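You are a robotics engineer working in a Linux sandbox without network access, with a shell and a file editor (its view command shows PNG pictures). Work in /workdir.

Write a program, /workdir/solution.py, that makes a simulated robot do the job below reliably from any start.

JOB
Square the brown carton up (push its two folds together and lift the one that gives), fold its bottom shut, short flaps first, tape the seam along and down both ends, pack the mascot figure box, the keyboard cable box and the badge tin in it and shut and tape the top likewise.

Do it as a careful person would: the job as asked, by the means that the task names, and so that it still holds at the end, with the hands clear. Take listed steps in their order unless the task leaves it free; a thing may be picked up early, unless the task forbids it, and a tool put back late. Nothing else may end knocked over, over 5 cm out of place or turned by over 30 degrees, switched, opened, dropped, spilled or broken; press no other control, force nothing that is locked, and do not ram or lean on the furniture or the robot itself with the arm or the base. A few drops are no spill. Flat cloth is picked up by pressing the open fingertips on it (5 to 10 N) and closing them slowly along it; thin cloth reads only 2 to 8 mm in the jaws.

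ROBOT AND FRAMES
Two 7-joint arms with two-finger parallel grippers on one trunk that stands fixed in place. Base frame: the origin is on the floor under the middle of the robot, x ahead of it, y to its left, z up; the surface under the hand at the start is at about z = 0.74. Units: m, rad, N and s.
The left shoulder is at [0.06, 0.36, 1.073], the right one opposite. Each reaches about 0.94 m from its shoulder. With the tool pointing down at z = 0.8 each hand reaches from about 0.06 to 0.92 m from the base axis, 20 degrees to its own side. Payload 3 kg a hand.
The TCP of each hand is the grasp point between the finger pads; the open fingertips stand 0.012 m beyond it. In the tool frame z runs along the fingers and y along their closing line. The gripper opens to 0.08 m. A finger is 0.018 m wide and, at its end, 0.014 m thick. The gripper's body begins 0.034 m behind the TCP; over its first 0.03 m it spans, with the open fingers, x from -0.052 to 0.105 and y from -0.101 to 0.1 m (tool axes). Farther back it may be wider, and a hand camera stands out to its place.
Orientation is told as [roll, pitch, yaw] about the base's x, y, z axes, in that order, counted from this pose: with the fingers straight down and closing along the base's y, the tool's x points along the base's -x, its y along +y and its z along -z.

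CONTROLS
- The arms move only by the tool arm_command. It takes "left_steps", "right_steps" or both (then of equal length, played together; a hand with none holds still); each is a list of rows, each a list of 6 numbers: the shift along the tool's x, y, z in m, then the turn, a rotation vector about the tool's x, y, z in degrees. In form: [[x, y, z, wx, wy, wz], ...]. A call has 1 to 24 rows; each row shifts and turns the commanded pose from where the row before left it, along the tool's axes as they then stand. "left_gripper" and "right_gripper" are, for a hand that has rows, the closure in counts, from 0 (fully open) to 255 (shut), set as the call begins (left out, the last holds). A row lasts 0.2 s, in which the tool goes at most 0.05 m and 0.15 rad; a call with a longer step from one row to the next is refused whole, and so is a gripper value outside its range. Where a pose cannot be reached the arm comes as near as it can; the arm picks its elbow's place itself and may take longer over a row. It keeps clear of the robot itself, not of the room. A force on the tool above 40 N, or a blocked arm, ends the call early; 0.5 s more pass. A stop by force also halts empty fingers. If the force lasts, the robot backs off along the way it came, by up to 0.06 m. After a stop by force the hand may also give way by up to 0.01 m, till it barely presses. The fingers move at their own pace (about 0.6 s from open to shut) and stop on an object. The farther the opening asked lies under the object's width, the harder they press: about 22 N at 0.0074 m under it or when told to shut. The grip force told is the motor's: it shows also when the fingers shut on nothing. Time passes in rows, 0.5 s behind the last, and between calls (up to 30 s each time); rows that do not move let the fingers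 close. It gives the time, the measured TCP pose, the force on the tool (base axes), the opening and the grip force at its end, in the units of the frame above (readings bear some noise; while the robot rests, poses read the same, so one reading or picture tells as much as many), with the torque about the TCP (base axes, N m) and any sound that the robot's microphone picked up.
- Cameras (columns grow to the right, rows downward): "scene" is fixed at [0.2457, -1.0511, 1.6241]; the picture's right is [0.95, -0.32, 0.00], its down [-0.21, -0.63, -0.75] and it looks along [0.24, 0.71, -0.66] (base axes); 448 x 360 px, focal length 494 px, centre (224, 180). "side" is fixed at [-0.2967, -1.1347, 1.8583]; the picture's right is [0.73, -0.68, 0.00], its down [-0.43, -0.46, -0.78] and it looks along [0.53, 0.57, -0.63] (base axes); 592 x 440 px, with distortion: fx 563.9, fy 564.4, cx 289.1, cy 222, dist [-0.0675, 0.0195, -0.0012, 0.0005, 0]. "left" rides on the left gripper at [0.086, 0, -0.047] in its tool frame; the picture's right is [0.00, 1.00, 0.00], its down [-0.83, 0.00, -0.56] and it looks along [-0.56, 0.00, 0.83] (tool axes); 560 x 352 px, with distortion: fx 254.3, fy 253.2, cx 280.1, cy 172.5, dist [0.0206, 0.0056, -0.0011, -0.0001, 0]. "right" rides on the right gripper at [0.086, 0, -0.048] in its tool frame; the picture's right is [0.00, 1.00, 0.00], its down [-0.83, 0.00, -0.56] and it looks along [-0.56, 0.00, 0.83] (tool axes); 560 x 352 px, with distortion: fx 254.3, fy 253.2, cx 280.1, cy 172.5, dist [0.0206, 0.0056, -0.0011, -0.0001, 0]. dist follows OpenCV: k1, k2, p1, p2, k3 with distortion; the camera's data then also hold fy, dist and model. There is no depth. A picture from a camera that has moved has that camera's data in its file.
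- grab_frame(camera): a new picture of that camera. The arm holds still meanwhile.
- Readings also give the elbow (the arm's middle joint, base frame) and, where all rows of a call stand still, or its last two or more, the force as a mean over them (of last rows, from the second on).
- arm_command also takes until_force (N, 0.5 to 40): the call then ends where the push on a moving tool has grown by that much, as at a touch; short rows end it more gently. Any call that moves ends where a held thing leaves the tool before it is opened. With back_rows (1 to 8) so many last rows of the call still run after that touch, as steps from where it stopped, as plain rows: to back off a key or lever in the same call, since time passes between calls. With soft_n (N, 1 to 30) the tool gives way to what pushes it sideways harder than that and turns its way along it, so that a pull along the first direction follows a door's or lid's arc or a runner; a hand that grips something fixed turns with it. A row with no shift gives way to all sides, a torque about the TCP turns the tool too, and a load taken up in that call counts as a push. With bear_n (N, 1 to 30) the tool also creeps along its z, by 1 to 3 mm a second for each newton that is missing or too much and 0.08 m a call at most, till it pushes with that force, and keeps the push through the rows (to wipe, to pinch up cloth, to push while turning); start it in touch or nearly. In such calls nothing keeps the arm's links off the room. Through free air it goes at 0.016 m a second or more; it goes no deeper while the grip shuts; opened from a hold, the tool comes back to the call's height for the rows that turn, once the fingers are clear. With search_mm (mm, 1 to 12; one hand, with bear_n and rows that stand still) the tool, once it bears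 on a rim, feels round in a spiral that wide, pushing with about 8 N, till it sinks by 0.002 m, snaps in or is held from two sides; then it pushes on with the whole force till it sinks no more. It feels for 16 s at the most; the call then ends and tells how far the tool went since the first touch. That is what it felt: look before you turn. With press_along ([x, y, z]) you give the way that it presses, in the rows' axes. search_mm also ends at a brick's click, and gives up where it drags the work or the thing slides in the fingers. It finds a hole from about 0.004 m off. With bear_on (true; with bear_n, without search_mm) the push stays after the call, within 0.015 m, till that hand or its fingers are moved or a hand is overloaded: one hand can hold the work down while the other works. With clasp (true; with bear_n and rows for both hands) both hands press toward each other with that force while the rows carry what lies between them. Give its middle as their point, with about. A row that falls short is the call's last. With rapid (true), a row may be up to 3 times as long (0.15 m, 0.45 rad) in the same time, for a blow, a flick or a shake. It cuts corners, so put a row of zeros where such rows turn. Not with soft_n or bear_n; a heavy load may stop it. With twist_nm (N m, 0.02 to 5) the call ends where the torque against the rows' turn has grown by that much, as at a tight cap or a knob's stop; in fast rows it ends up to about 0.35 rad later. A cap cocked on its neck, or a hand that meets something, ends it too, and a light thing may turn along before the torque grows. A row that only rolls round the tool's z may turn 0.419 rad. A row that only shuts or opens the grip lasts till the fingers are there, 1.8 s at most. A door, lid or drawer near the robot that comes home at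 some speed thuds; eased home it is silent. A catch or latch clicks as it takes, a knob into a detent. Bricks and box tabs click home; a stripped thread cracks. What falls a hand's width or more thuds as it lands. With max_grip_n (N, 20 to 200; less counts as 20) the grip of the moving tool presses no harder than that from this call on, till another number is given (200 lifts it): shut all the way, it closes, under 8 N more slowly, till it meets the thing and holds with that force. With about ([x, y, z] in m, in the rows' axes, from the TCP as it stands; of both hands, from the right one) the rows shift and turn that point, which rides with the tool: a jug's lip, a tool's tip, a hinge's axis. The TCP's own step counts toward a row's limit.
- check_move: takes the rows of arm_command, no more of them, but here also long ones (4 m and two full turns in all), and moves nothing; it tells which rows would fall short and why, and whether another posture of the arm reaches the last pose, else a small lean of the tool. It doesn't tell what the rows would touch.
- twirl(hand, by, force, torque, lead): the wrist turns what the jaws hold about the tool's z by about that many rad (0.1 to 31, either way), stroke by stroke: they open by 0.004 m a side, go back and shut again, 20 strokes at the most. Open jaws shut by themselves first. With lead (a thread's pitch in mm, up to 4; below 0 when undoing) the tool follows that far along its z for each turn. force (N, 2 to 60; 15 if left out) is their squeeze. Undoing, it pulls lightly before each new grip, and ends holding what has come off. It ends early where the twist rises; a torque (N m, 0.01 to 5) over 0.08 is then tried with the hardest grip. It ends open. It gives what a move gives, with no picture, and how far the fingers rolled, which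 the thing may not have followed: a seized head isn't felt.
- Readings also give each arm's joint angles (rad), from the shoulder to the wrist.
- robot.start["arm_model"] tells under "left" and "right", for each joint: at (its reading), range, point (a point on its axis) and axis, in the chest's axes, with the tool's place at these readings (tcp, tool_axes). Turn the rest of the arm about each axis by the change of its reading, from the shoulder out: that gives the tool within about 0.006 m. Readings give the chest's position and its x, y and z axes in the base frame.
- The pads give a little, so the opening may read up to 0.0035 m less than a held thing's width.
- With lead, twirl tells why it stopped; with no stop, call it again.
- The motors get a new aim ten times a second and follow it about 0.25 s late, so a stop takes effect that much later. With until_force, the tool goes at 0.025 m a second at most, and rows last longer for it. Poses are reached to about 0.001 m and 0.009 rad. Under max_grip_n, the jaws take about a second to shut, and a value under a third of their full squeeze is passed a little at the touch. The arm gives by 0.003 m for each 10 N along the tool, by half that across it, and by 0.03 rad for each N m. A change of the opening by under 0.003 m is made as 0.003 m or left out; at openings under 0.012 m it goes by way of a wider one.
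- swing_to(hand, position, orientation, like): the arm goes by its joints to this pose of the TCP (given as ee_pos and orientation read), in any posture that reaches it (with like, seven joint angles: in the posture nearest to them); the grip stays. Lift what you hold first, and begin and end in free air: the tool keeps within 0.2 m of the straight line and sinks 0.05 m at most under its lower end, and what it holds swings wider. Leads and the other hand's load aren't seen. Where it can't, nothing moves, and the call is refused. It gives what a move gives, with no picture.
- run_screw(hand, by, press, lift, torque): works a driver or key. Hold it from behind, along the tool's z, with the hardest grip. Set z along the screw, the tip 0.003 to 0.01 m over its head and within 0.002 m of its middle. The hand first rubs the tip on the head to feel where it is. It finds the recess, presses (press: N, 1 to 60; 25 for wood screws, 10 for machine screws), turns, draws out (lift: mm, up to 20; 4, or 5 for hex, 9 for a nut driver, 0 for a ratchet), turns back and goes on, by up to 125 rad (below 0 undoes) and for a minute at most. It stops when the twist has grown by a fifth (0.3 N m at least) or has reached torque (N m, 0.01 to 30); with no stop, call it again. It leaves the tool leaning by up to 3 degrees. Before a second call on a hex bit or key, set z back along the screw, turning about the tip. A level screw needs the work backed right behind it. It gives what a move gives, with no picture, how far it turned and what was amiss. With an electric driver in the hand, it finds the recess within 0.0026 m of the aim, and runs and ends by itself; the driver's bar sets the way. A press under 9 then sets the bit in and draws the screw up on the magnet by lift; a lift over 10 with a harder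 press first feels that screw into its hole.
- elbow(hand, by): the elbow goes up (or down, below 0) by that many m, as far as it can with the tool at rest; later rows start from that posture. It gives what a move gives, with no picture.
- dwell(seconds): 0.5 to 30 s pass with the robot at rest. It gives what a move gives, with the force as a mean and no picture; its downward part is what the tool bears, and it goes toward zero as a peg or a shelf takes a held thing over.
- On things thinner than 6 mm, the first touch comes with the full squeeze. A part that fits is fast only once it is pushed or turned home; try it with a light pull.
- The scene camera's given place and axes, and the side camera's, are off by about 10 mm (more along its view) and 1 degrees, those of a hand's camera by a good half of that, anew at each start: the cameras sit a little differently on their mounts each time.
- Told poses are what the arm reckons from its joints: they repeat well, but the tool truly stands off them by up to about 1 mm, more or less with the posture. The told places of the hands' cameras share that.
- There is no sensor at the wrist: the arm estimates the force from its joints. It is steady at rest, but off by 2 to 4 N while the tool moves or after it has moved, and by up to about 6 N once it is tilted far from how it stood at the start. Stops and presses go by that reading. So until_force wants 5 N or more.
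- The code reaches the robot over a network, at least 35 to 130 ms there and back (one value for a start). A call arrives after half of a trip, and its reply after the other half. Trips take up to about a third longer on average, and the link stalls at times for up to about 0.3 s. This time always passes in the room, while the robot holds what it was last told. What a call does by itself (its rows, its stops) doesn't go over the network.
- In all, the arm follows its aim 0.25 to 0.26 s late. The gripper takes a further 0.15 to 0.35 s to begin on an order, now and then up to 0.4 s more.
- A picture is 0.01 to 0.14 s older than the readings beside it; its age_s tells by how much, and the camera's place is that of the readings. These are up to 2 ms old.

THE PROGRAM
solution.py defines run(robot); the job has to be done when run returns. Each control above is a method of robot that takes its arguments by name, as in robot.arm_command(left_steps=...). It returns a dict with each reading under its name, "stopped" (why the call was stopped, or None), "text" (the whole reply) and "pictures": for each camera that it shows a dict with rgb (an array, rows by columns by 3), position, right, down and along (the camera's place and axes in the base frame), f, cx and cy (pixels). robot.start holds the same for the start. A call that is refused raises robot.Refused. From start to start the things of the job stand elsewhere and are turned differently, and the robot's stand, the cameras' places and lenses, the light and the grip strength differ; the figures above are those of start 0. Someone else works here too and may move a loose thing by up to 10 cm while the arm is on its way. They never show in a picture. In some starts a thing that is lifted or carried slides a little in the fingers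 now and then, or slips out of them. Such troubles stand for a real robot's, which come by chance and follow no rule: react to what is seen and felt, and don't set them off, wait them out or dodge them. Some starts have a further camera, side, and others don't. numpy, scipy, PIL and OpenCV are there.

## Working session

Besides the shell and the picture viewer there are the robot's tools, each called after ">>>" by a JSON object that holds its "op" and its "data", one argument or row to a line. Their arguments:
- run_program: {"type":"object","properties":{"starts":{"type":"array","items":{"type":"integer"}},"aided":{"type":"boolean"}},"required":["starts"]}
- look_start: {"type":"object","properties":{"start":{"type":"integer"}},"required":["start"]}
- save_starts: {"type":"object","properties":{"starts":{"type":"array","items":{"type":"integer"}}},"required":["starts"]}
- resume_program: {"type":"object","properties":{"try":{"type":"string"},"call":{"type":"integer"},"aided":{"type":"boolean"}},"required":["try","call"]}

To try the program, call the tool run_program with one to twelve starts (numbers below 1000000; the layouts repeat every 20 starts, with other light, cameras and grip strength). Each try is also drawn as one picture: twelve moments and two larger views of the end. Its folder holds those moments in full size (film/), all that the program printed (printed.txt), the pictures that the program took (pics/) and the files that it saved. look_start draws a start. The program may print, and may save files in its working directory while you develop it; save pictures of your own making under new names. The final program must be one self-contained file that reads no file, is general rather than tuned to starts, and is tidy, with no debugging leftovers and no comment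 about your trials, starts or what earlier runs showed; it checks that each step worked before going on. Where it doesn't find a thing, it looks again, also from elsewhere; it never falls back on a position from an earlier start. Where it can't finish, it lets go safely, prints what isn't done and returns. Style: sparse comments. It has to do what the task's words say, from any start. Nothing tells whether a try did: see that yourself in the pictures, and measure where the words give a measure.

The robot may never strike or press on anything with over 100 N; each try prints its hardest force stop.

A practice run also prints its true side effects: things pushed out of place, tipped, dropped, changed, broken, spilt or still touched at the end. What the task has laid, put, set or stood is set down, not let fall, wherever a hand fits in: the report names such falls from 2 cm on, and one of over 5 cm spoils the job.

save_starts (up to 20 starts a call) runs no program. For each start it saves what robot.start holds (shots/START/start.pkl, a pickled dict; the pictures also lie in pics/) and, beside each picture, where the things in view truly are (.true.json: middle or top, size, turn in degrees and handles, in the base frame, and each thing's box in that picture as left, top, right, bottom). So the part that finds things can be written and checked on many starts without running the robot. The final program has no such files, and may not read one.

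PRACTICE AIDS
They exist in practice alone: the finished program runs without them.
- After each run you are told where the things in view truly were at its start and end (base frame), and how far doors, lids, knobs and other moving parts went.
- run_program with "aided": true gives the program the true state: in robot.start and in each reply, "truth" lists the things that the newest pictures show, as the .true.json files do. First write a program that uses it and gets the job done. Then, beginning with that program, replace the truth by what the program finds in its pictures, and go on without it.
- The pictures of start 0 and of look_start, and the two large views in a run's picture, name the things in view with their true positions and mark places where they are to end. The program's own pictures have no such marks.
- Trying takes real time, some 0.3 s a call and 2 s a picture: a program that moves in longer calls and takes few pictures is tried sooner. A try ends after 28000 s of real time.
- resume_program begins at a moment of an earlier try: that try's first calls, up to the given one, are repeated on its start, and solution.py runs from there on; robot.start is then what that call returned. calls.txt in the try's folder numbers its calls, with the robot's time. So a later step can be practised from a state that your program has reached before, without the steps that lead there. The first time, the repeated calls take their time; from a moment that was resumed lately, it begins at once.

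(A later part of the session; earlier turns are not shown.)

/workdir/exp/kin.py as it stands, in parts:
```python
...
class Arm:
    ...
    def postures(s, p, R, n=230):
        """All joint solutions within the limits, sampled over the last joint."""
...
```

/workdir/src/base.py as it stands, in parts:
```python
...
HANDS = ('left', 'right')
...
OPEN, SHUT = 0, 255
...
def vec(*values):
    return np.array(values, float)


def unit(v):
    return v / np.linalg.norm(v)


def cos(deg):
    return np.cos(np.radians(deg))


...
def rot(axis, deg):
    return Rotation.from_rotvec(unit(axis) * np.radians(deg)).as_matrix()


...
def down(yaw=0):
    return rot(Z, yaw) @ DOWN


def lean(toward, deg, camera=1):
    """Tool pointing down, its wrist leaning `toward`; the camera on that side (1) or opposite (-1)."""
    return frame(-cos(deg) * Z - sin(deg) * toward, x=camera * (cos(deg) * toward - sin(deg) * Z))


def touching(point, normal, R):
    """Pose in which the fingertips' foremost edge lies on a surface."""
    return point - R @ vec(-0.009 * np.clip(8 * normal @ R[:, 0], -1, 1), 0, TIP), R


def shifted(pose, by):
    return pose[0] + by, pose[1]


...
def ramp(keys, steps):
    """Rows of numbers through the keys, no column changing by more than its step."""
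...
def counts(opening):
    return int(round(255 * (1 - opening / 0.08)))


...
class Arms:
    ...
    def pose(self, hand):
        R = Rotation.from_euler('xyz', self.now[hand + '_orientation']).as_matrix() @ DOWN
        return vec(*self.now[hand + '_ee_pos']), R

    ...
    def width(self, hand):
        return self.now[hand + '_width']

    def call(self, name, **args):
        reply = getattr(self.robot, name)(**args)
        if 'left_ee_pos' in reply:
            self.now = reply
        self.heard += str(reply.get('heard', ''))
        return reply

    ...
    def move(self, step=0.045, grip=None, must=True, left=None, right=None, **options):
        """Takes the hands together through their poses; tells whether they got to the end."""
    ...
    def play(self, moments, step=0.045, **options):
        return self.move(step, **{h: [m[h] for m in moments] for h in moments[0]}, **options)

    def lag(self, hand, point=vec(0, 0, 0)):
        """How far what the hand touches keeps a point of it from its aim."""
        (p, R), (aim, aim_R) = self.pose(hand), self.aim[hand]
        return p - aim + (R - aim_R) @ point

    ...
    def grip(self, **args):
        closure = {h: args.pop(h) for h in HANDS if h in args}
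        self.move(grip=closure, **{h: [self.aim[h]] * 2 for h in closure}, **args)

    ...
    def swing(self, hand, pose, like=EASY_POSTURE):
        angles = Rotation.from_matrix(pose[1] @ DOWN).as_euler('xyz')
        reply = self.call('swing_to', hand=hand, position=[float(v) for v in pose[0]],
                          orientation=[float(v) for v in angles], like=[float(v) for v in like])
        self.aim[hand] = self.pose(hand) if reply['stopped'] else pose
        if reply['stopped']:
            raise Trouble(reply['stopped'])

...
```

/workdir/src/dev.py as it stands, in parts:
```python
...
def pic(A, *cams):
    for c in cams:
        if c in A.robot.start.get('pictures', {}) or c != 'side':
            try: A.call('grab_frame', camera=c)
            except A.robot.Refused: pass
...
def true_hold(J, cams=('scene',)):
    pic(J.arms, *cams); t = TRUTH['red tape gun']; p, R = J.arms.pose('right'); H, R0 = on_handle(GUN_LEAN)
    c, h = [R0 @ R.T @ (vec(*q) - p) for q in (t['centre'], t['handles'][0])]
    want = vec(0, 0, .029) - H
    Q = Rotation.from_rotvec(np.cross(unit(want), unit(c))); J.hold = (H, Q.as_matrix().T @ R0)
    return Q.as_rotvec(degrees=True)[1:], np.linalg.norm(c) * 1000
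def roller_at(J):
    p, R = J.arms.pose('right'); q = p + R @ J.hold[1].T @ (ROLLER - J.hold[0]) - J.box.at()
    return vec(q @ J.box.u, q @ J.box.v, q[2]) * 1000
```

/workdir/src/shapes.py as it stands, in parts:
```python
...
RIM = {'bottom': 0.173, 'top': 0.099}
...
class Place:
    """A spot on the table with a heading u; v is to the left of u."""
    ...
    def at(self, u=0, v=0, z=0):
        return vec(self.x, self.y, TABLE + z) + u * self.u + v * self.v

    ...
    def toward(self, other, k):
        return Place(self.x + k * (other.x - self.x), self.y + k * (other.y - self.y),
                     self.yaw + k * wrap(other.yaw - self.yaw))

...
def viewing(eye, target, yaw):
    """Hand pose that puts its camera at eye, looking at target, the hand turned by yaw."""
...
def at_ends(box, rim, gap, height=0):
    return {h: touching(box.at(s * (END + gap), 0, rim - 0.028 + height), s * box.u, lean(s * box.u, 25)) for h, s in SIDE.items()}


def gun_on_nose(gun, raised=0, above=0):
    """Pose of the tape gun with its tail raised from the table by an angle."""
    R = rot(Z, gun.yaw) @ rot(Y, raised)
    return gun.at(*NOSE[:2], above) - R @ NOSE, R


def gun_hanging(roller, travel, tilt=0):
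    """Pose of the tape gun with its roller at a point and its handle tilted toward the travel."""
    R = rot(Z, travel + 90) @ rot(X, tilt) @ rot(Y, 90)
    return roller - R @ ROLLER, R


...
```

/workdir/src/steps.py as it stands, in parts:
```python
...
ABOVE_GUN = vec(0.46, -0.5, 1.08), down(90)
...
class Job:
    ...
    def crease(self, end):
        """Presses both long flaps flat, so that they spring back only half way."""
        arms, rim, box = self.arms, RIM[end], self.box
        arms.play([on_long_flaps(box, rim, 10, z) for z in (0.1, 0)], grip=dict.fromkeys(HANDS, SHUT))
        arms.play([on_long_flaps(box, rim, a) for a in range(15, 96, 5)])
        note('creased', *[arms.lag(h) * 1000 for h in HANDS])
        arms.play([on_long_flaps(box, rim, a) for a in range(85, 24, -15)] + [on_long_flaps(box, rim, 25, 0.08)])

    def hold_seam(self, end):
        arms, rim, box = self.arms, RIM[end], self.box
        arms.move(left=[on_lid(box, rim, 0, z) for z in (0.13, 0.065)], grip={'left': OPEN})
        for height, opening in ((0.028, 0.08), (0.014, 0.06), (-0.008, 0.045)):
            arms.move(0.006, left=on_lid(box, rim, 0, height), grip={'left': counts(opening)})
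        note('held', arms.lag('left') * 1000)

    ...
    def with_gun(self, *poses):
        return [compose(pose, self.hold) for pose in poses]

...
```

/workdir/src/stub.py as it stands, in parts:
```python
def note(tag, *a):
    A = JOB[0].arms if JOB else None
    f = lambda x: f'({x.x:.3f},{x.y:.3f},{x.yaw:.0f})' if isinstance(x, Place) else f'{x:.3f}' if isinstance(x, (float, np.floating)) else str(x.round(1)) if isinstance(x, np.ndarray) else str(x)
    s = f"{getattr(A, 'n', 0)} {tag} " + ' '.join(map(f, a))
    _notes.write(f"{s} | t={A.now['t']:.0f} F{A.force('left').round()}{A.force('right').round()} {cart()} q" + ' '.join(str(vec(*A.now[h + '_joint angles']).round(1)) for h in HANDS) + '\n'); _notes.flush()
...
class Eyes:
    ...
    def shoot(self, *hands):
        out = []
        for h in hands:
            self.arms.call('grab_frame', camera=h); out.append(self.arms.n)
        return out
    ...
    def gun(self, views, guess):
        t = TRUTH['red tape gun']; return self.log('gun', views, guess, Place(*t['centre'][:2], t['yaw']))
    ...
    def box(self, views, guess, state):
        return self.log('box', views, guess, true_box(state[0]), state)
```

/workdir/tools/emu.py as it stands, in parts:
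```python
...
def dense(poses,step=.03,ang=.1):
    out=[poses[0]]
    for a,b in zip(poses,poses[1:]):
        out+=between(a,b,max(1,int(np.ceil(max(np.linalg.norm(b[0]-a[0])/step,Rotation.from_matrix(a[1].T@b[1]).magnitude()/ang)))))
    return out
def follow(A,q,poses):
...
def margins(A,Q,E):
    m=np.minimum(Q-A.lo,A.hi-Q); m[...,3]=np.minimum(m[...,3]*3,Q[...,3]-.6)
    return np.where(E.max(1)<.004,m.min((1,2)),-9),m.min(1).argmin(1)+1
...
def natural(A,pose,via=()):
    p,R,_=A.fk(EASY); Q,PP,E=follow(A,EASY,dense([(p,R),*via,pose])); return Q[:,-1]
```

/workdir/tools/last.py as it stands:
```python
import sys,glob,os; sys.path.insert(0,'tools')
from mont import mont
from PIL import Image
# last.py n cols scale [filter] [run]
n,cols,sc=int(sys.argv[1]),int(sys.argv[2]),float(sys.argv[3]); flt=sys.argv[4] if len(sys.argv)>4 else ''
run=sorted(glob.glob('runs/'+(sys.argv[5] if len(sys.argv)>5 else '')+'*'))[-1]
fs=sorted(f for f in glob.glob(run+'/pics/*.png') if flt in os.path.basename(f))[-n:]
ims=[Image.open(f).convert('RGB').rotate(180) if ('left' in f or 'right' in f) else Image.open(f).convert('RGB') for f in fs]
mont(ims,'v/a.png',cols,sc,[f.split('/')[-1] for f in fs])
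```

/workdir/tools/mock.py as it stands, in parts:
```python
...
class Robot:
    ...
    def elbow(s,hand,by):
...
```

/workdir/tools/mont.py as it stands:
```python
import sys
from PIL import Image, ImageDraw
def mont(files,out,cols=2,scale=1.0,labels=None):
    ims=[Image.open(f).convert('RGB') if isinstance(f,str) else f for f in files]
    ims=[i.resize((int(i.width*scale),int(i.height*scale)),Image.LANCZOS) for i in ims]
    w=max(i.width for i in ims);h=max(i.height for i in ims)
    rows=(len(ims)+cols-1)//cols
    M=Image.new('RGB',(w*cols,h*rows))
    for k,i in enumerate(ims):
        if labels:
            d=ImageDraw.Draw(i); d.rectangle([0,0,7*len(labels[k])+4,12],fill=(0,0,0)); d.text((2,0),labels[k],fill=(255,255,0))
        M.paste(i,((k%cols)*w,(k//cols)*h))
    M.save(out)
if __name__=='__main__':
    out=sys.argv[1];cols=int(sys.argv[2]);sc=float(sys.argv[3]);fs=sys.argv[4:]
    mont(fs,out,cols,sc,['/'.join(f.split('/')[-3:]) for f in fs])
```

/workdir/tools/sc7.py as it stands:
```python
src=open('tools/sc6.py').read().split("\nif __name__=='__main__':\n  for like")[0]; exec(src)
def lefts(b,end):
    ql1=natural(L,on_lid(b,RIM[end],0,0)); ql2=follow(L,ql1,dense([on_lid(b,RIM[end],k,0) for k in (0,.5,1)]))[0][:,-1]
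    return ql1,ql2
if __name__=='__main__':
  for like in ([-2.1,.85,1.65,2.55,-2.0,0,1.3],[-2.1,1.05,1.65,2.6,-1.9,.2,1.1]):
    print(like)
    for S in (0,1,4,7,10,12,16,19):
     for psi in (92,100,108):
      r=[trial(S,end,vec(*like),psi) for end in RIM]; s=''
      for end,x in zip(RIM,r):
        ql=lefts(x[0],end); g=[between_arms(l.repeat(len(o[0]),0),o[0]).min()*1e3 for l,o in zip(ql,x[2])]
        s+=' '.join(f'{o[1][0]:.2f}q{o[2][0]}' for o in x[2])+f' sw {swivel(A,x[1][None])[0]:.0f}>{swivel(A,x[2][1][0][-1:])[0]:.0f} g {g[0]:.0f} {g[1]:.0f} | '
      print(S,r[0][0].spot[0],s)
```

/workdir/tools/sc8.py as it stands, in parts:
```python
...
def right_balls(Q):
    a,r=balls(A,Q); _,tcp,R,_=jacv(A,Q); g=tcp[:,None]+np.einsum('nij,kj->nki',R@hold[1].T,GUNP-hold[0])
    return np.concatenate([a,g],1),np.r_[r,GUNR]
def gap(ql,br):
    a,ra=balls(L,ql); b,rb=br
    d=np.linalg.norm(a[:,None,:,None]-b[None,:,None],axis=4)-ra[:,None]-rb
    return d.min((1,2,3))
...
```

```bash
cd /workdir
cat > exp/h4.py <<'E'
FRONT = vec(-0.038, -0.016, 0.036)
def on_handle(angle): return FRONT, lean(-X, angle, -1)
GUN_LEAN = 30
def swivel(A):
    p, R = A.pose('right'); S = vec(.06, -.36, 1.073); n = unit(p - .207 * R[:, 2] - S); e = vec(*A.now['right_elbow']) - S
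    up = unit(Z - n * n[2]); return np.degrees(np.arctan2(e @ np.cross(n, up), e @ up))
def state(J, tag, fix=False):
    A = J.arms; h = J.hold; e = true_hold(J); r = roller_at(J)
    if not fix: J.hold = h
    note(tag, e[0], r, A.width('right') * 1000, f'sw{swivel(A):.0f}', A.heard); A.heard = ''
def turn(self, end, goal):
    arms, rim, start = self.arms, RIM[end], self.box
    arms.play([at_ends(start, rim, 0.05, 0.14), at_ends(start, rim, 0.025, 0.05)], grip=dict.fromkeys(HANDS, OPEN))
    arms.play([at_ends(start, rim, 0.012)], 0.015)
    arms.play([at_ends(start.toward(goal, k), rim, -0.002) for k in np.linspace(0, 1, 13)], 0.006)
    arms.play([at_ends(goal, rim, 0.012)], 0.005)
    arms.play([at_ends(goal, rim, 0.025, 0.05), at_ends(goal, rim, 0.05, 0.14)])
    self.box = goal
def fetch(J, end):
    A = J.arms
    A.move(left=viewing(J.box.at(0.2, -0.1, 0.42), J.box.at(0.05, 0, 0.12), -30), right=ABOVE_GUN)
    J.box = J.eyes.box(J.eyes.shoot('left'), J.box, (end, 'ajar')); note('box', J.box)
    J.hold = on_handle(26)
    over = J.with_gun(gun_on_nose(J.gun, 0, 0.2))[0]
    A.swing('right', ABOVE_GUN, (-2.0, 0.9, 1.9, 2.4, -0.7, 1.3, -1.2)); note('swung')
    A.move(right=over, grip={'right': counts(0.042)}); note('over')
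    J.gun = J.eyes.gun(J.eyes.shoot('right'), J.gun)
    A.move(right=J.with_gun(gun_on_nose(J.gun, 0, 0.04)))
    A.move(0.008, right=J.with_gun(gun_on_nose(J.gun)), until_force=12); A.grip(right=SHUT); note('gripped', A.width('right') * 1000)
    J.hold = on_handle(GUN_LEAN)
    A.move(0.02, right=shifted(A.aim['right'], .05 * Z)); pic(A, 'right'); state(J, 'lifted')
    A.move(right=shifted(A.aim['right'], .2 * Z)); state(J, 'high')
    hover = J.with_gun(gun_hanging(J.box.at(-.17, 0, RIM[end] + .056), J.box.yaw, -20))[0]
    A.swing('right', hover, (-1.76, 1.35, 1.71, 2.28, -1.1, .49, .16)); pic(A, 'right', 'side'); state(J, 'hover', True)
def lay(J, end):
    A = J.arms; box = J.box; rim = RIM[end]; last = [(-.17, .05, -20)]
    def roll(step, *keys, fix=False, out=False):
        ok = A.move(step, right=J.with_gun(*[gun_hanging(box.at(s, 0, rim + 0.006 + h), box.yaw, tilt) for s, h, tilt in ramp([last[0], *keys], (0.05, 0.05, 5))[1:]]), must=False)
        last[0] = keys[-1]; state(J, str(np.round(keys[-1], 4)) + str(ok), fix)
        if out and swivel(A) < 72:
            A.call('elbow', hand='right', by=-0.3 * (cos(swivel(A)) - cos(80))); note('elbow', f'sw{swivel(A):.0f}')
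    J.hold_seam(end)
    roll(.03, (-.135, -.05, -48), fix=True)
    roll(.005, (-.113, -.05, -48))
    roll(.008, (-.113, -.02, -48))
    roll(.008, (-.114, -.004, -45), (-.117, .006, -42), (-.108, .0125, -40), (-.1, .010, -38), (-.07, .009, -35), out=True)
    pic(A, 'side')
    def lid(h): return touching(box.at(0.02, -0.058, rim + 0.006 + h), Z, rot(box.u, 20) @ down(box.yaw - 180 + 90))
    A.move(left=[shifted(A.aim['left'], .03 * Z), lid(.03)]); A.move(.005, left=lid(-.009)); note('hop', A.lag('left') * 1000)
    roll(.012, (-.05, .009, -15), out=True)
    roll(.012, (-.02, .009, 0), out=True)
    roll(.012, (.04, .009, 15), out=True)
    roll(.012, (.1, .009, 44), out=True)
    roll(.006, (.108, .009, 52), (.114, .003, 60), (.113, -.01, 65))
    roll(.006, (.112, -.04, 65))
    roll(.006, (.112, -.075, 65)); pic(A, 'side')
    roll(.006, (.112, -.075, 36))
    roll(.008, (.15, -.07, 36))
    roll(.03, (.15, .04, 20), (-.1, .06, 0)); pic(A, 'side', 'left')
STAGES = [('tapeB', lambda J: (J.crease('bottom'), turn(J, 'bottom', Place(.525, -.17, 115)))), ('gunB', lambda J: fetch(J, 'bottom')), ('layB', lambda J: lay(J, 'bottom'))]
E
./mk.sh src/base.py src/shapes.py src/dev.py src/stub.py src/steps.py exp/m2.py exp/h4.py && tools/res.sh 061_start0 tapeB layB
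```

```text
061_start0 call 81
```

```bash
cd /workdir; sed -i 's/rot(box.u, 20) @ down(box.yaw - 180 + 90))/lean(heading(box.yaw - 85), 22))/' exp/h4.py; ./mk.sh src/base.py src/shapes.py src/dev.py src/stub.py src/steps.py exp/m2.py exp/h4.py && tools/res.sh 061_start0 tapeB layB
```

```text
061_start0 call 81
```

>>> {"op": "resume_program", "data": {
  "try": "061_start0",
  "call": 81,
  "aided": true
}}

```text
start 0: the program ran to its end; ended at 225 s after 64 calls; force stops 1, the hardest at 41 N; side effects: prize carton back bottom is still touched; prize tape gun is still touched; picture: runs/069_start0/film.png
truly, at the start (base frame, m): brown carton middle [0.515, -0.175, 0.742], turned -90.0 degrees; mascot figure box middle [0.445, 0.007, 0.767], turned 174.0 degrees; brown carton inside top [0.47, -0.175, 0.818], turned -90.0 degrees; keyboard cable box middle [0.461, 0.1, 0.762], turned 170.0 degrees; badge tin middle [0.477, 0.194, 0.761], turned 170.0 degrees; prize board middle [0.461, 0.1, 0.743], turned 170.0 degrees; brown carton back top flap middle [0.604, -0.325, 0.751], turned to 0.0 degrees (shut 90.0, open 0.0); brown carton back wall middle [0.515, -0.325, 0.751], turned to 178.0 degrees (shut 90.0, open 0.0); brown carton right wall middle [0.515, -0.355, 0.744], turned to 2.0 degrees (shut 90.0, open 0.0); brown carton front top flap middle [0.604, -0.175, 0.742], turned to 0.0 degrees (shut 90.0, open 0.0); brown carton left top flap middle [0.6, -0.145, 0.748], turned to 0.0 degrees (shut 90.0, open 0.0); purple lead middle [0.655, 0.295, 0.743]; brown carton left wall middle [0.515, -0.145, 0.748], turned to 2.0 degrees (shut 90.0, open 0.0); brown carton back bottom flap middle [0.426, -0.325, 0.751], turned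 to 0.0 degrees (shut 90.0, open 0.0); brown carton right bottom flap middle [0.43, -0.355, 0.744], turned to -0.0 degrees (shut 90.0, open 0.0); red tape gun middle [0.535, -0.525, 0.769], turned 10.0 degrees
truly, at the end (base frame, m): brown carton middle [0.467, -0.199, 0.866], turned -65.0 degrees; mascot figure box middle [0.445, 0.007, 0.767], turned 174.0 degrees; brown carton inside top [0.536, -0.166, 0.911], turned -65.0 degrees; keyboard cable box middle [0.461, 0.1, 0.762], turned 170.0 degrees; badge tin middle [0.477, 0.194, 0.761], turned 170.0 degrees; brown carton back bottom flap middle [0.571, -0.15, 0.918], turned to 88.5 degrees (shut 90.0, open 0.0); red tape gun middle [0.526, -0.161, 1.082], turned -70.0 degrees; brown carton back wall middle [0.606, -0.134, 0.866], turned to 90.2 degrees (shut 90.0, open 0.0); brown carton left bottom flap middle [0.507, -0.104, 0.913], turned to 89.6 degrees (shut 90.0, open 0.0); brown carton front bottom flap middle [0.501, -0.182, 0.918], turned to 88.5 degrees (shut 90.0, open 0.0); brown carton right bottom flap middle [0.565, -0.228, 0.913], turned to 89.6 degrees (shut 90.0, open 0.0); brown carton right wall middle [0.582, -0.263, 0.866], turned to 89.8 degrees (shut 90.0, open 0.0); brown carton back top flap middle [0.604, -0.135, 0.778], turned to 3.5 degrees (shut 90.0, open 0.0); brown carton left top flap middle [0.491, -0.07, 0.781], turned to 1.1 degrees (shut 90.0, open 0.0); brown carton right top flap middle [0.581, -0.263, 0.781], turned to 0.0 degrees (shut 90.0, open 0.0); brown carton front top flap middle [0.466, -0.199, 0.778], turned to -0.8 degrees (shut 90.0, open 0.0)
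truly, parts that move: brown carton back top flap turns from 90 (shut) to 0 (open) degrees: 0 at the start, 0 to 3.6 on the way, 3.5 at the end; brown carton back wall turns from 90 (shut) to 0 (open) degrees: 178 at the start, 90.1 to 178 on the way, 90.2 at the end; brown carton right wall turns from 90 (shut) to 0 (open) degrees: 2 at the start, 2 to 89.9 on the way, 89.8 at the end; brown carton front top flap turns from 90 (shut) to 0 (open) degrees: 0 at the start, -0.9 to 1.4 on the way, -0.8 at the end; brown carton left top flap turns from 90 (shut) to 0 (open) degrees: 0 at the start, 0 to 1.1 on the way, 1.1 at the end; brown carton left wall turns from 90 (shut) to 0 (open) degrees: 2 at the start, 2 to 89.9 on the way, 89.8 at the end; brown carton back bottom flap turns from 90 (shut) to 0 (open) degrees: 0 at the start, 0 to 90.3 on the way, 88.5 at the end; brown carton right bottom flap turns from 90 (shut) to 0 (open) degrees: -0 at the start, -0 to 90 on the way, 89.6 at the end
```

```bash
cd /workdir; sed -e 's/ C\[.* q\[[^]]*\]/ /' -e 's/  */ /g' runs/069_start0/notes.txt | cut -c1-190; cat runs/069_start0/printed.txt | head; ls runs/069_start0/pics | grep png | tr '\n' ' '
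```

```text
83 creased [-1.1 -1.2 4.4] [ 2.1 -1.4 4.6] | t=142 F[-3. 4. 9.][4. 1. 9.] [ 0. -0. 0.1 2.5 0.6 0.7 -1.9]
91 box (0.533,-0.169,115) | t=159 F[-2. -1. -1.][-0. 1. 1.] [-0.3 -0.4 -0.1 2.4 -0. 1.1 -1.9]
92 swung | t=164 F[-1. -0. 1.][-0. 2. 1.] [-2.2 1. 2.1 2.4 -0.8 1.4 -1.2]
93 over | t=167 F[-1. -1. -1.][-3. 0. -1.] [-2.2 1.4 1.7 2.5 -1.5 1. -2.9]
97 gripped 21.800 | t=173 F[-1. 0. 0.][-2. -1. 2.] [-2. 1.4 1.2 2.4 -2. 0.7 -2.8]
100 lifted [0.7 1.3] [-403.8 24.1 64. ] 21.800 sw80 | t=174 F[-1. 1. 1.][-0. -1. -3.] [-2.1 1.4 1.3 2.5 -1.8 0.8 -2.8]
102 high [-0.5 1.5] [-403.3 23.8 267.6] 21.800 sw74 | t=176 F[-1. 1. 1.][-1. 0. -4.] [-2.2 1.3 1.8 2.5 -1.3 1. -3. ]
105 hover [-0.2 2. ] [-175.8 0.7 225.3] 21.800 sw79 | t=182 F[-2. -0. -0.][-4. -1. -3.] [-1.8 1.3 1.7 2.3 -1.1 0.4 0.2]
109 held [ 1. -1.9 7.4] | t=189 F[ 0. 2. 16.][-3. 1. -4.] [-1.8 1.3 1.7 2.3 -1.1 0.4 0.2]
111 [ -0.135 -0.05 -48. ]True [0.1 2.7] [-136.2 -1.2 126.5] 21.800 sw89 | t=191 F[-0. 2. 17.][-3. 2. -3.] [-1.7 1.5 1.4 2.3 -0.7 0.3 -0.1]
113 [ -0.113 -0.05 -48. ]True [0.4 5.3] [-124.1 -1.4 120.4] 23.000 sw87 rip | t=192 F[-0. 3. 17.][ 1. -7. -3.] [-1.7 1.5 1.4 2.3 -0.7 0.2 -0.1]
115 [ -0.113 -0.02 -48. ]True [0.4 6.1] [-123.7 -0.4 146.9] 23.400 sw86 rip | t=194 F[-0. 3. 16.][ 1. -4. -6.] [-1.7 1.5 1.4 2.4 -0.7 0.3 -0.1]
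117 [ -0.07 0.009 -35. ]True [-0.2 2.3] [-68.2 1.9 189.1] 21.800 sw69 rip | t=198 F[ 0. 3. 16.][-3. -0. -5.] [-1.7 1.2 1.5 2.5 -0.7 0. 0.1]
118 elbow sw79 | t=200 F[ 0. 2. 16.][-0. 0. -4.] [-1.7 1.3 1.5 2.5 -1.1 0.2 0.4]
120 hop [ 1.4 -1.6 9. ] | t=205 F[-1. 1. 17.][-2. 1. -3.] [-1.7 1.3 1.5 2.5 -1.1 0.2 0.4]
122 [ -0.05 0.009 -15. ]True [-0.3 1.6] [-42.9 1.6 191.8] 21.800 sw36 snap, riprip | t=207 F[-3. 6. 21.][-4. 1. -2.] [-1.8 0.6 1.6 2.5 -1.3 -0.3 0.7]
123 elbow sw43 | t=210 F[-1. 2. 16.][-2. 1. -1.] [-1.7 0.8 2. 2.7 0.7 -0.2 -1.1]
125 [-0.02 0.009 0. ]True [-1.5 1. ] [-12.2 4.7 193.2] 22.200 sw30 rip | t=212 F[-1. 1. 16.][-2. -1. 8.] [-1.7 0.6 2.2 2.7 0.8 -0.4 -1. ]
126 elbow sw39 | t=214 F[-1. 2. 16.][-1. -3. 6.] [-1.5 0.7 2.1 2.6 1. -0.6 -1.3]
128 [ 0.04 0.009 15. ]False [2. 7.7] [ 2.7 -0.8 193.2] 24.200 sw4 rip, rip | t=217 F[0. 1. 3.][-2. -3. 7.] [-2. 0.2 2.8 2.7 1. -0.6 -1. ]
129 elbow sw4 | t=218 F[0. 0. 2.][-2. -1. 6.] [-2.1 0.2 2.8 2.7 1. -0.6 -1. ]
131 [ 0.1 0.009 44. ]False [4.7 4. ] [ 16.3 -9.4 192.6] 21.800 sw4 rip | t=218 F[0. 0. 2.][-2. -2. 6.] [-2.1 0.2 2.8 2.7 1. -0.6 -1. ]
132 elbow sw4 | t=220 F[0. 0. 2.][-2. -1. 6.] [-2.1 0.2 2.8 2.7 1. -0.6 -1. ]
134 [ 0.113 -0.01 65. ]False [4.7 4. ] [ 16.3 -9.4 192.6] 21.800 sw4 | t=220 F[0. 0. 2.][-2. -2. 6.] [-2.1 0.2 2.8 2.7 1. -0.6 -1. ]
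136 [ 0.112 -0.04 65. ]False [4.7 4. ] [ 16.3 -9.4 192.6] 21.800 sw4 | t=221 F[0. 0. 2.][-2. -1. 6.] [-2.1 0.2 2.8 2.7 1. -0.6 -1. ]
138 [ 0.112 -0.075 65. ]False [4.7 4.1] [ 16. -9.2 192.7] 21.800 sw4 | t=222 F[0. 0. 2.][-2. -1. 6.] [-2.1 0.2 2.8 2.7 1. -0.6 -1. ]
140 [ 0.112 -0.075 36. ]False [4.7 4.2] [ 15.8 -9.3 192.6] 21.800 sw4 | t=223 F[0. 0. 2.][-2. -1. 6.] [-2.1 0.2 2.8 2.7 1. -0.6 -1. ]
142 [ 0.15 -0.07 36. ]False [4.7 4.2] [ 15.8 -9.3 192.6] 21.800 sw4 | t=224 F[0. 0. 2.][-2. -1. 6.] [-2.1 0.2 2.8 2.7 1. -0.6 -1. ]
144 [-0.1 0.06 0. ]False [4.7 4.2] [ 15.8 -9.3 192.6] 21.800 sw4 | t=225 F[0. 0. 2.][-2. -1. 6.] [-2.1 0.2 2.8 2.7 1. -0.6 -1. ]
116_left.png 120_right.png 126_right.png 127_scene.png 129_scene.png 131_right.png 132_scene.png 138_scene.png 140_scene.png 142_scene.png 144_scene.png 149_scene.png 152_scene.png 155_scene.png 158_scene.png 161_scene.png 163_scene.png 165_scene.png 167_scene.png 169_scene.png 171_scene.png 172_left.png 
```

View /workdir/runs/069_start0/film.png

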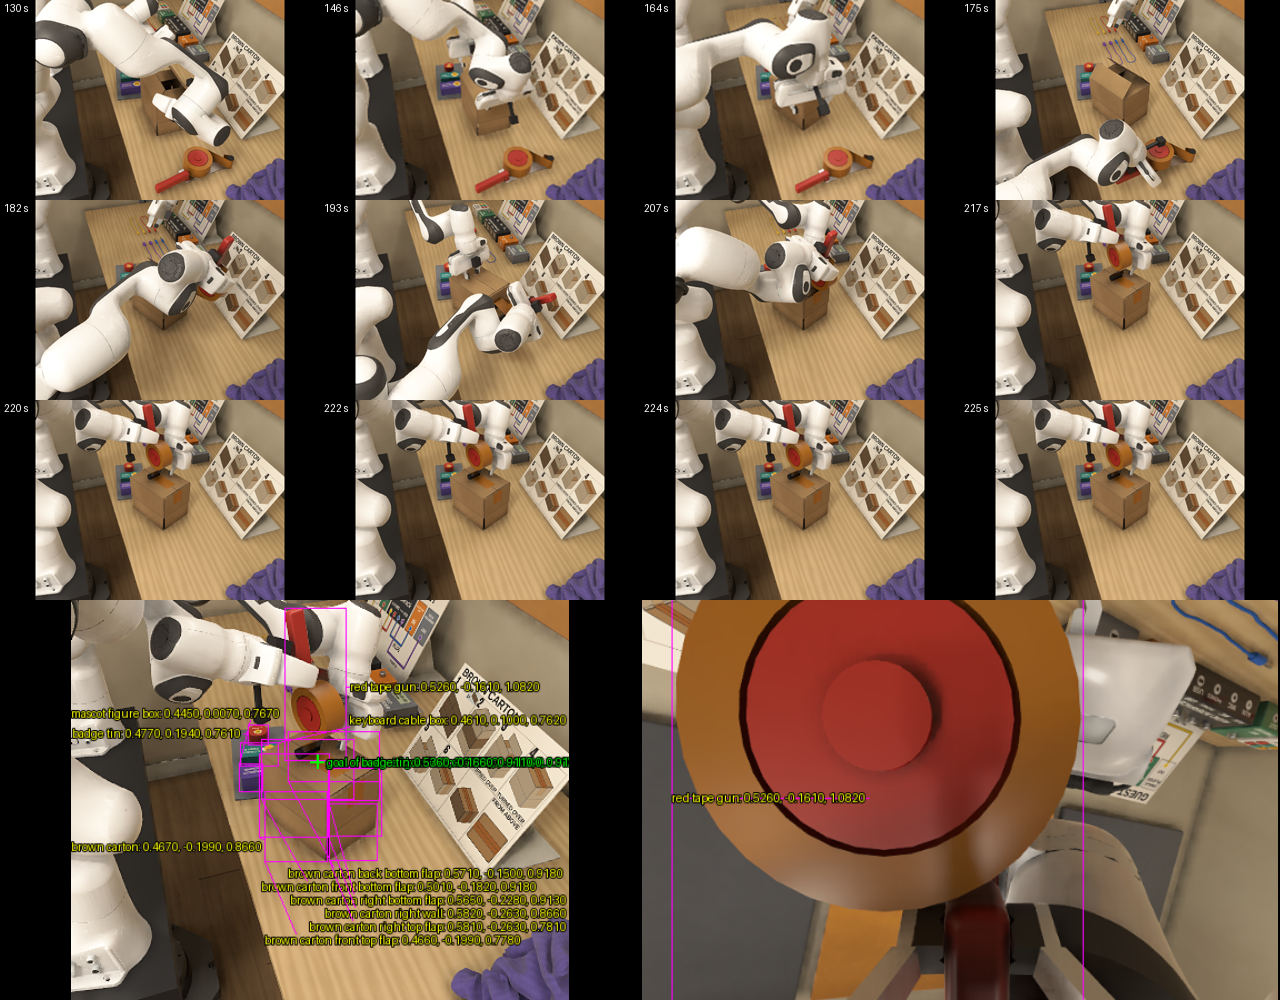

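```bash
cd /workdir; python3 - <<'E'
from PIL import Image
import glob
fs=sorted(glob.glob('runs/069_start0/pics/*scene.png'))
a=Image.open(fs[-1]).crop((150,60,330,250)).resize((720,760),Image.LANCZOS)
f=sorted(glob.glob('runs/069_start0/film/*'));print(f[-4:])
import json
best=None
b=Image.open('start0/pics/000_scene.png').crop((270,60,448,290)).resize((712,920),Image.LANCZOS)
o=Image.new('RGB',(1440,920));o.paste(a,(0,0));o.paste(b,(725,0));o.save('v/a.png')
E
ls v | head -30
```

```text
['runs/069_start0/film/08_220s.png', 'runs/069_start0/film/09_222s.png', 'runs/069_start0/film/10_224s.png', 'runs/069_start0/film/11_225s.png']
a.png
b.png
map.png
x0.npy
```

View /workdir/v/a.png

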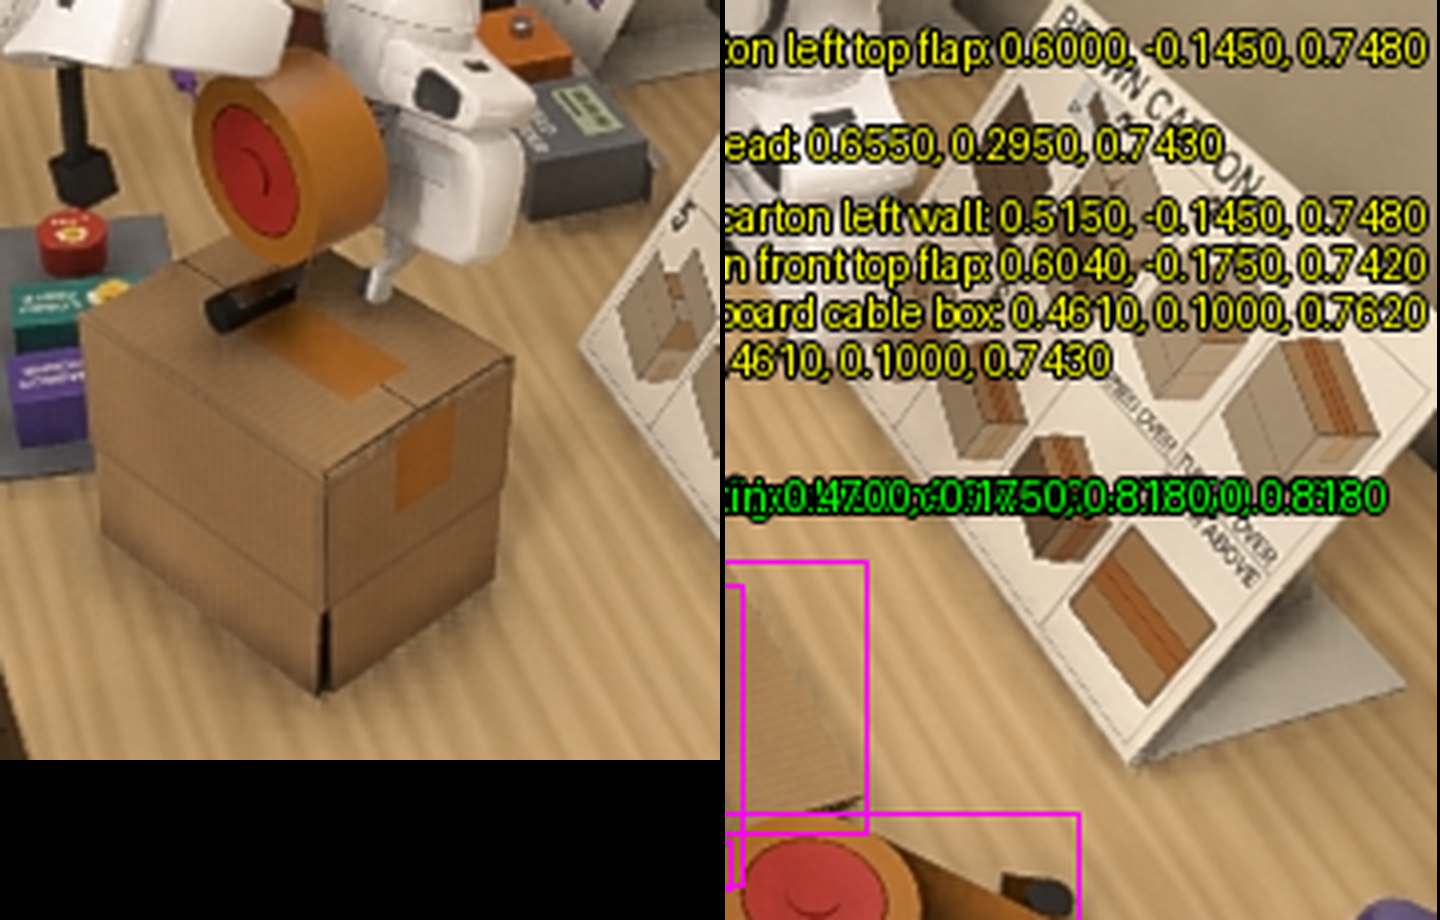

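```bash
cd /workdir
cat > tools/sc12.py <<'E'
src=open('tools/sc8.py').read().split("\ncases=[]")[0]; exec(src)
hold=(vec(-.038,-.016,.036),lean(-X,30,-1))
KK=[(-.17,.05,-20),(-.135,-.05,-48),(-.116,-.05,-48),(-.116,0,-45),(-.105,.01,-25),(-.07,.01,-20),(.04,.01,-20),(.04,.01,-42),(.03,.04,-42),(-.17,.05,-20)]
def lidp(b,end): return touching(b.at(.075,0,RIM[end]+.006),Z,lean(b.u,15))
for x,y in ((.54,-.19),(.47,-.2),(.48,-.05)):
  for psi in (95,110,125):
    for end in RIM:
      b=Place(x,y,psi); P=dense(G(b,end,KK)); q=A.postures(*P[0],n=700); q=q[(q[:,4]>0)&(q[:,2]>0)&(q[:,5]>0)]; sw=swivel(A,q); s=''
      ql=natural(L,lidp(b,end))
      for w in (10,-20,-45,-70):
        i=np.abs(sw-w).argmin(); Q,_,E=follow(A,q[[i]],P); m,j=margins(A,Q,E)
        s+=f' | {sw[i]:.0f}>{swivel(A,Q[0]).min():.0f} {m[0]:.2f}q{j[0]} g{gap(ql,right_balls(Q[0,::3]))[0]*1e3:.0f}'
        if w==-45: q45=q[i]
      print(x,y,psi,end[0],s,q45)
E
time python3 tools/sc12.py
```

```text
0.54 -0.19 95 b  | 14>-3 -0.26q5 g-55 | -21>-36 0.52q5 g-55 | -45>-45 -0.26q5 g-55 | -70>-81 0.30q2 g-55 [-1.4  -0.85  0.97  2.61  1.92  1.1  -1.35]
0.54 -0.19 95 t  | 10>-20 -0.26q5 g-62 | -20>-34 0.28q5 g-62 | -45>-46 0.30q5 g-62 | -70>-73 0.21q5 g-62 [-1.51 -0.82  1.17  2.66  2.11  1.12 -1.52]
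0.54 -0.19 110 b  | 10>-20 0.24q1 g-76 | -20>-47 0.75q5 g-76 | -46>-55 0.46q1 g-76 | -70>-79 0.35q2 g-76 [-1.73 -0.78  1.21  2.37  1.89  1.36 -1.45]
0.54 -0.19 110 t  | 15>3 0.35q5 g-54 | -19>-33 0.23q1 g-54 | -46>-47 0.33q1 g-54 | -70>-72 0.41q5 g-54 [-1.84 -0.78  1.39  2.42  2.01  1.35 -1.59]
0.54 -0.19 125 b  | 11>7 0.61q3 g-81 | -27>-39 0.23q1 g-81 | -46>-51 0.31q1 g-81 | -70>-74 0.42q1 g-81 [-2.02 -0.75  1.46  2.1   1.85  1.54 -1.51]
0.54 -0.19 125 t  | 11>-18 0.86q5 g-47 | -19>-41 0.17q1 g-47 | -44>-46 0.23q1 g-47 | -70>-70 0.36q1 g-47 [-2.11 -0.74  1.62  2.15  1.91  1.49 -1.64]
0.47 -0.2 95 b  | 21>2 -0.23q5 g-65 | -21>-44 0.28q4 g-65 | -44>-70 0.13q4 g-65 | -70>-79 0.08q4 g-65 [-1.29 -0.98  0.77  2.79  1.82  1.2  -1.35]
0.47 -0.2 95 t  | 18>-58 0.11q1 g-50 | -20>-38 0.26q4 g-50 | -46>-46 -0.35q5 g-50 | -70>-75 0.06q4 g-50 [-1.38 -0.93  0.97  2.86  2.02  1.21 -1.53]
0.47 -0.2 110 b  | 15>-18 0.12q3 g-69 | -22>-49 0.52q4 g-69 | -45>-62 0.45q4 g-69 | -70>-80 0.26q2 g-69 [-1.58 -0.83  1.    2.55  1.82  1.44 -1.49]
0.47 -0.2 110 t  | 17>-28 -9.00q1 g-35 | -21>-46 0.44q4 g-35 | -45>-53 0.32q1 g-35 | -70>-75 0.26q4 g-35 [-1.69 -0.81  1.19  2.61  1.95  1.44 -1.64]
0.47 -0.2 125 b  | 9>-25 0.21q1 g-68 | -13>-43 0.74q4 g-68 | -45>-56 0.37q1 g-68 | -70>-77 0.32q2 g-68 [-1.84 -0.75  1.24  2.31  1.78  1.61 -1.58]
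0.47 -0.2 125 t  | 10>-42 0.19q1 g-32 | -22>-42 0.20q1 g-32 | -45>-50 0.28q1 g-32 | -70>-71 0.41q1 g-32 [-1.94 -0.76  1.42  2.36  1.87  1.59 -1.71]
0.48 -0.05 95 b  | -0>-39 0.09q5 g-51 | -20>-40 0.17q5 g-51 | -44>-53 0.24q5 g-51 | -70>-75 0.29q5 g-51 [-0.7  -0.95  0.83  2.8   1.94  0.65 -1.15]
0.48 -0.05 95 t  | 10>-3 -0.99q5 g-35 | -20>-62 -0.02q5 g-35 | -45>-45 -0.99q5 g-35 | -70>-70 -0.01q5 g-35 [-0.81 -0.9   1.03  2.85  2.25  0.7  -1.39]
0.48 -0.05 110 b  | 10>-1 -0.34q5 g-51 | -21>-34 0.46q5 g-51 | -45>-57 0.45q5 g-51 | -69>-80 0.34q2 g-51 [-1.08 -0.85  0.99  2.61  1.94  1.04 -1.33]
0.48 -0.05 110 t  | 10>-13 -0.35q5 g-10 | -20>-34 0.23q5 g-10 | -45>-45 0.26q5 g-10 | -70>-72 0.19q5 g-10 [-1.19 -0.81  1.18  2.66  2.13  1.06 -1.5 ]
0.48 -0.05 125 b  | 11>-17 0.24q3 g-38 | -18>-43 0.73q5 g-38 | -45>-53 0.68q5 g-38 | -71>-79 0.36q2 g-38 [-1.41 -0.76  1.21  2.37  1.9   1.3  -1.44]
0.48 -0.05 125 t  | 12>-31 0.27q5 g10 | -19>-30 0.28q5 g10 | -45>-46 0.51q5 g10 | -70>-71 0.38q5 g10 [-1.52 -0.77  1.4   2.42  2.03  1.3  -1.58]
real	0m3.020s
user	0m2.907s
sys	0m0.128s
```

```bash
cd /workdir; cat > exp/h5.py <<'E'
def lay(J, end):
    A = J.arms; box = J.box; rim = RIM[end]; last = [(-.17, .05, -20, 0)]
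    def roll(step, *keys, fix=False):
        ok = A.move(step, right=J.with_gun(*[gun_hanging(box.at(s, v, rim + 0.006 + h), box.yaw, tilt) for s, h, tilt, v in ramp([last[0], *keys], (0.05, 0.05, 5, 1))[1:]]), must=False)
        last[0] = keys[-1]; state(J, str(np.round(keys[-1], 4)) + str(ok), fix)
    A.swing('right', A.aim['right'], (-1.7, -.5, 1.3, 2.35, 1.8, 1.2, -1.5)); state(J, 'inward', True)
    J.hold_seam(end)
    roll(.03, (-.135, -.05, -48, .012), fix=True)
    roll(.005, (-.115, -.05, -48, .012))
    roll(.008, (-.115, -.006, -48, .012))
    roll(.004, (-.116, .002, -42, .012), (-.113, .008, -30, .012), (-.106, .009, -22, .012))
    roll(.006, (-.09, .008, -18, .012), (-.06, .008, -18, .012))
    A.move(left=[shifted(A.aim['left'], .05 * Z), viewing(box.at(0.24, -0.08, 0.40), box.at(0.0, 0, 0.16), -30)])
    roll(.012, (0, .008, -18, -.012))
    roll(.012, (.04, .008, -18, -.012))
    roll(.012, (.04, .008, -30, -.012))
    roll(.012, (.04, .008, -36, -.012))
    roll(.012, (.04, .008, -42, -.012))
    roll(.012, (.04, .02, -42, -.012))
    roll(.03, (.03, .05, -40, 0), (-.17, .08, -20, 0))
    A.move(left=viewing(box.at(0.06, 0, 0.38), box.at(0.0, 0, 0.16), -60)); pic(A, 'left', 'scene')
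STAGES = STAGES[:2] + [('layB', lambda J: lay(J, 'bottom'))]
E
./mk.sh src/base.py src/shapes.py src/dev.py src/stub.py src/steps.py exp/m2.py exp/h4.py exp/h5.py && tools/res.sh 069_start0 layB layB; grep -n "" runs/069_start0/calls.txt | sed -n '128,136p'
```

```text
069_start0 call 105
128:128 216.7 s grab_frame
129:129 217.6 s elbow
130:130 218.4 s arm_command
131:131 218.6 s grab_frame
132:132 219.5 s elbow
133:133 220.3 s arm_command
134:134 220.4 s grab_frame
135:135 221.3 s arm_command
136:136 221.4 s grab_frame
```

>>> {"op": "resume_program", "data": {
  "try": "069_start0",
  "call": 105,
  "aided": true
}}

```text
start 0: the program ran to its end; ended at 182 s after 2 calls; force stops 0; side effects: prize tape gun is still touched; picture: runs/070_start0/film.png
truly, at the start (base frame, m): brown carton middle [0.515, -0.175, 0.742], turned -90.0 degrees; mascot figure box middle [0.445, 0.007, 0.767], turned 174.0 degrees; brown carton inside top [0.47, -0.175, 0.818], turned -90.0 degrees; keyboard cable box middle [0.461, 0.1, 0.762], turned 170.0 degrees; badge tin middle [0.477, 0.194, 0.761], turned 170.0 degrees; prize board middle [0.461, 0.1, 0.743], turned 170.0 degrees; brown carton back top flap middle [0.604, -0.325, 0.751], turned to 0.0 degrees (shut 90.0, open 0.0); brown carton back wall middle [0.515, -0.325, 0.751], turned to 178.0 degrees (shut 90.0, open 0.0); brown carton right wall middle [0.515, -0.355, 0.744], turned to 2.0 degrees (shut 90.0, open 0.0); brown carton front top flap middle [0.604, -0.175, 0.742], turned to 0.0 degrees (shut 90.0, open 0.0); brown carton left top flap middle [0.6, -0.145, 0.748], turned to 0.0 degrees (shut 90.0, open 0.0); purple lead middle [0.655, 0.295, 0.743]; brown carton left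 wall middle [0.515, -0.145, 0.748], turned to 2.0 degrees (shut 90.0, open 0.0); brown carton back bottom flap middle [0.426, -0.325, 0.751], turned to 0.0 degrees (shut 90.0, open 0.0); brown carton right bottom flap middle [0.43, -0.355, 0.744], turned to -0.0 degrees (shut 90.0, open 0.0); red tape gun middle [0.535, -0.525, 0.769], turned 10.0 degrees
truly, at the end (base frame, m): brown carton middle [0.463, -0.201, 0.866], turned -65.0 degrees; mascot figure box middle [0.445, 0.007, 0.767], turned 174.0 degrees; brown carton inside top [0.533, -0.169, 0.911], turned -65.0 degrees; keyboard cable box middle [0.461, 0.1, 0.762], turned 170.0 degrees; badge tin middle [0.477, 0.194, 0.761], turned 170.0 degrees; red tape gun middle [0.645, -0.41, 1.083], turned 114.0 degrees; brown carton back bottom flap middle [0.579, -0.147, 0.946], turned to 42.0 degrees (shut 90.0, open 0.0); brown carton left bottom flap middle [0.504, -0.106, 0.916], turned to 86.1 degrees (shut 90.0, open 0.0); brown carton front bottom flap middle [0.486, -0.191, 0.946], turned to 41.8 degrees (shut 90.0, open 0.0); brown carton left wall middle [0.488, -0.072, 0.866], turned to 89.9 degrees (shut 90.0, open 0.0); brown carton back wall middle [0.602, -0.136, 0.866], turned to 90.1 degrees (shut 90.0, open 0.0); brown carton right bottom flap middle [0.562, -0.231, 0.916], turned to 86.1 degrees (shut 90.0, open 0.0); brown carton right wall middle [0.578, -0.265, 0.866], turned to 89.9 degrees (shut 90.0, open 0.0); brown carton left top flap middle [0.488, -0.072, 0.782], turned to 0.4 degrees (shut 90.0, open 0.0); brown carton back top flap middle [0.602, -0.136, 0.778], turned to 0.4 degrees (shut 90.0, open 0.0); brown carton right top flap middle [0.578, -0.266, 0.782], turned to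 0.0 degrees (shut 90.0, open 0.0)
truly, parts that move: brown carton back top flap turns from 90 (shut) to 0 (open) degrees: 0 at the start, 0 to 0.6 on the way, 0.4 at the end; brown carton back wall turns from 90 (shut) to 0 (open) degrees: 178 at the start, 90.1 to 178 on the way, 90.1 at the end; brown carton right wall turns from 90 (shut) to 0 (open) degrees: 2 at the start, 2 to 89.9 on the way, 89.9 at the end; brown carton front top flap turns from 90 (shut) to 0 (open) degrees: 0 at the start, 0 to 1.2 on the way, 1 at the end; brown carton left top flap turns from 90 (shut) to 0 (open) degrees: 0 at the start, 0 to 0.4 on the way, 0.4 at the end; brown carton left wall turns from 90 (shut) to 0 (open) degrees: 2 at the start, 2 to 89.9 on the way, 89.9 at the end; brown carton back bottom flap turns from 90 (shut) to 0 (open) degrees: 0 at the start, 0 to 90 on the way, 42 at the end; brown carton right bottom flap turns from 90 (shut) to 0 (open) degrees: -0 at the start, -0 to 89.7 on the way, 86.1 at the end
TROUBLE it found no way there; nothing moved
```

```bash
cd /workdir; cat > tools/q.sh <<'E'
#!/bin/bash
# q.sh run [cols]: notes with the right arm's joints, without the carton
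sed -e 's/ C\[.* q\[[^]]*\]/ /' -e 's/  */ /g' -e 's/\[ /[/g' -e 's/\. / /g' -e 's/\.\]/]/g' runs/$1*/notes.txt | cut -c1-${2:-190}
E
chmod +x tools/q.sh; tools/q.sh 070; python3 tools/last.py 2 2 1.3
```

```text
105 TROUBLE it found no way there; nothing moved | t=182 F[-2 -0 -0][-4 -1 -3] [-1.8 1.3 1.7 2.3 -1.1 0.4 0.2]
```

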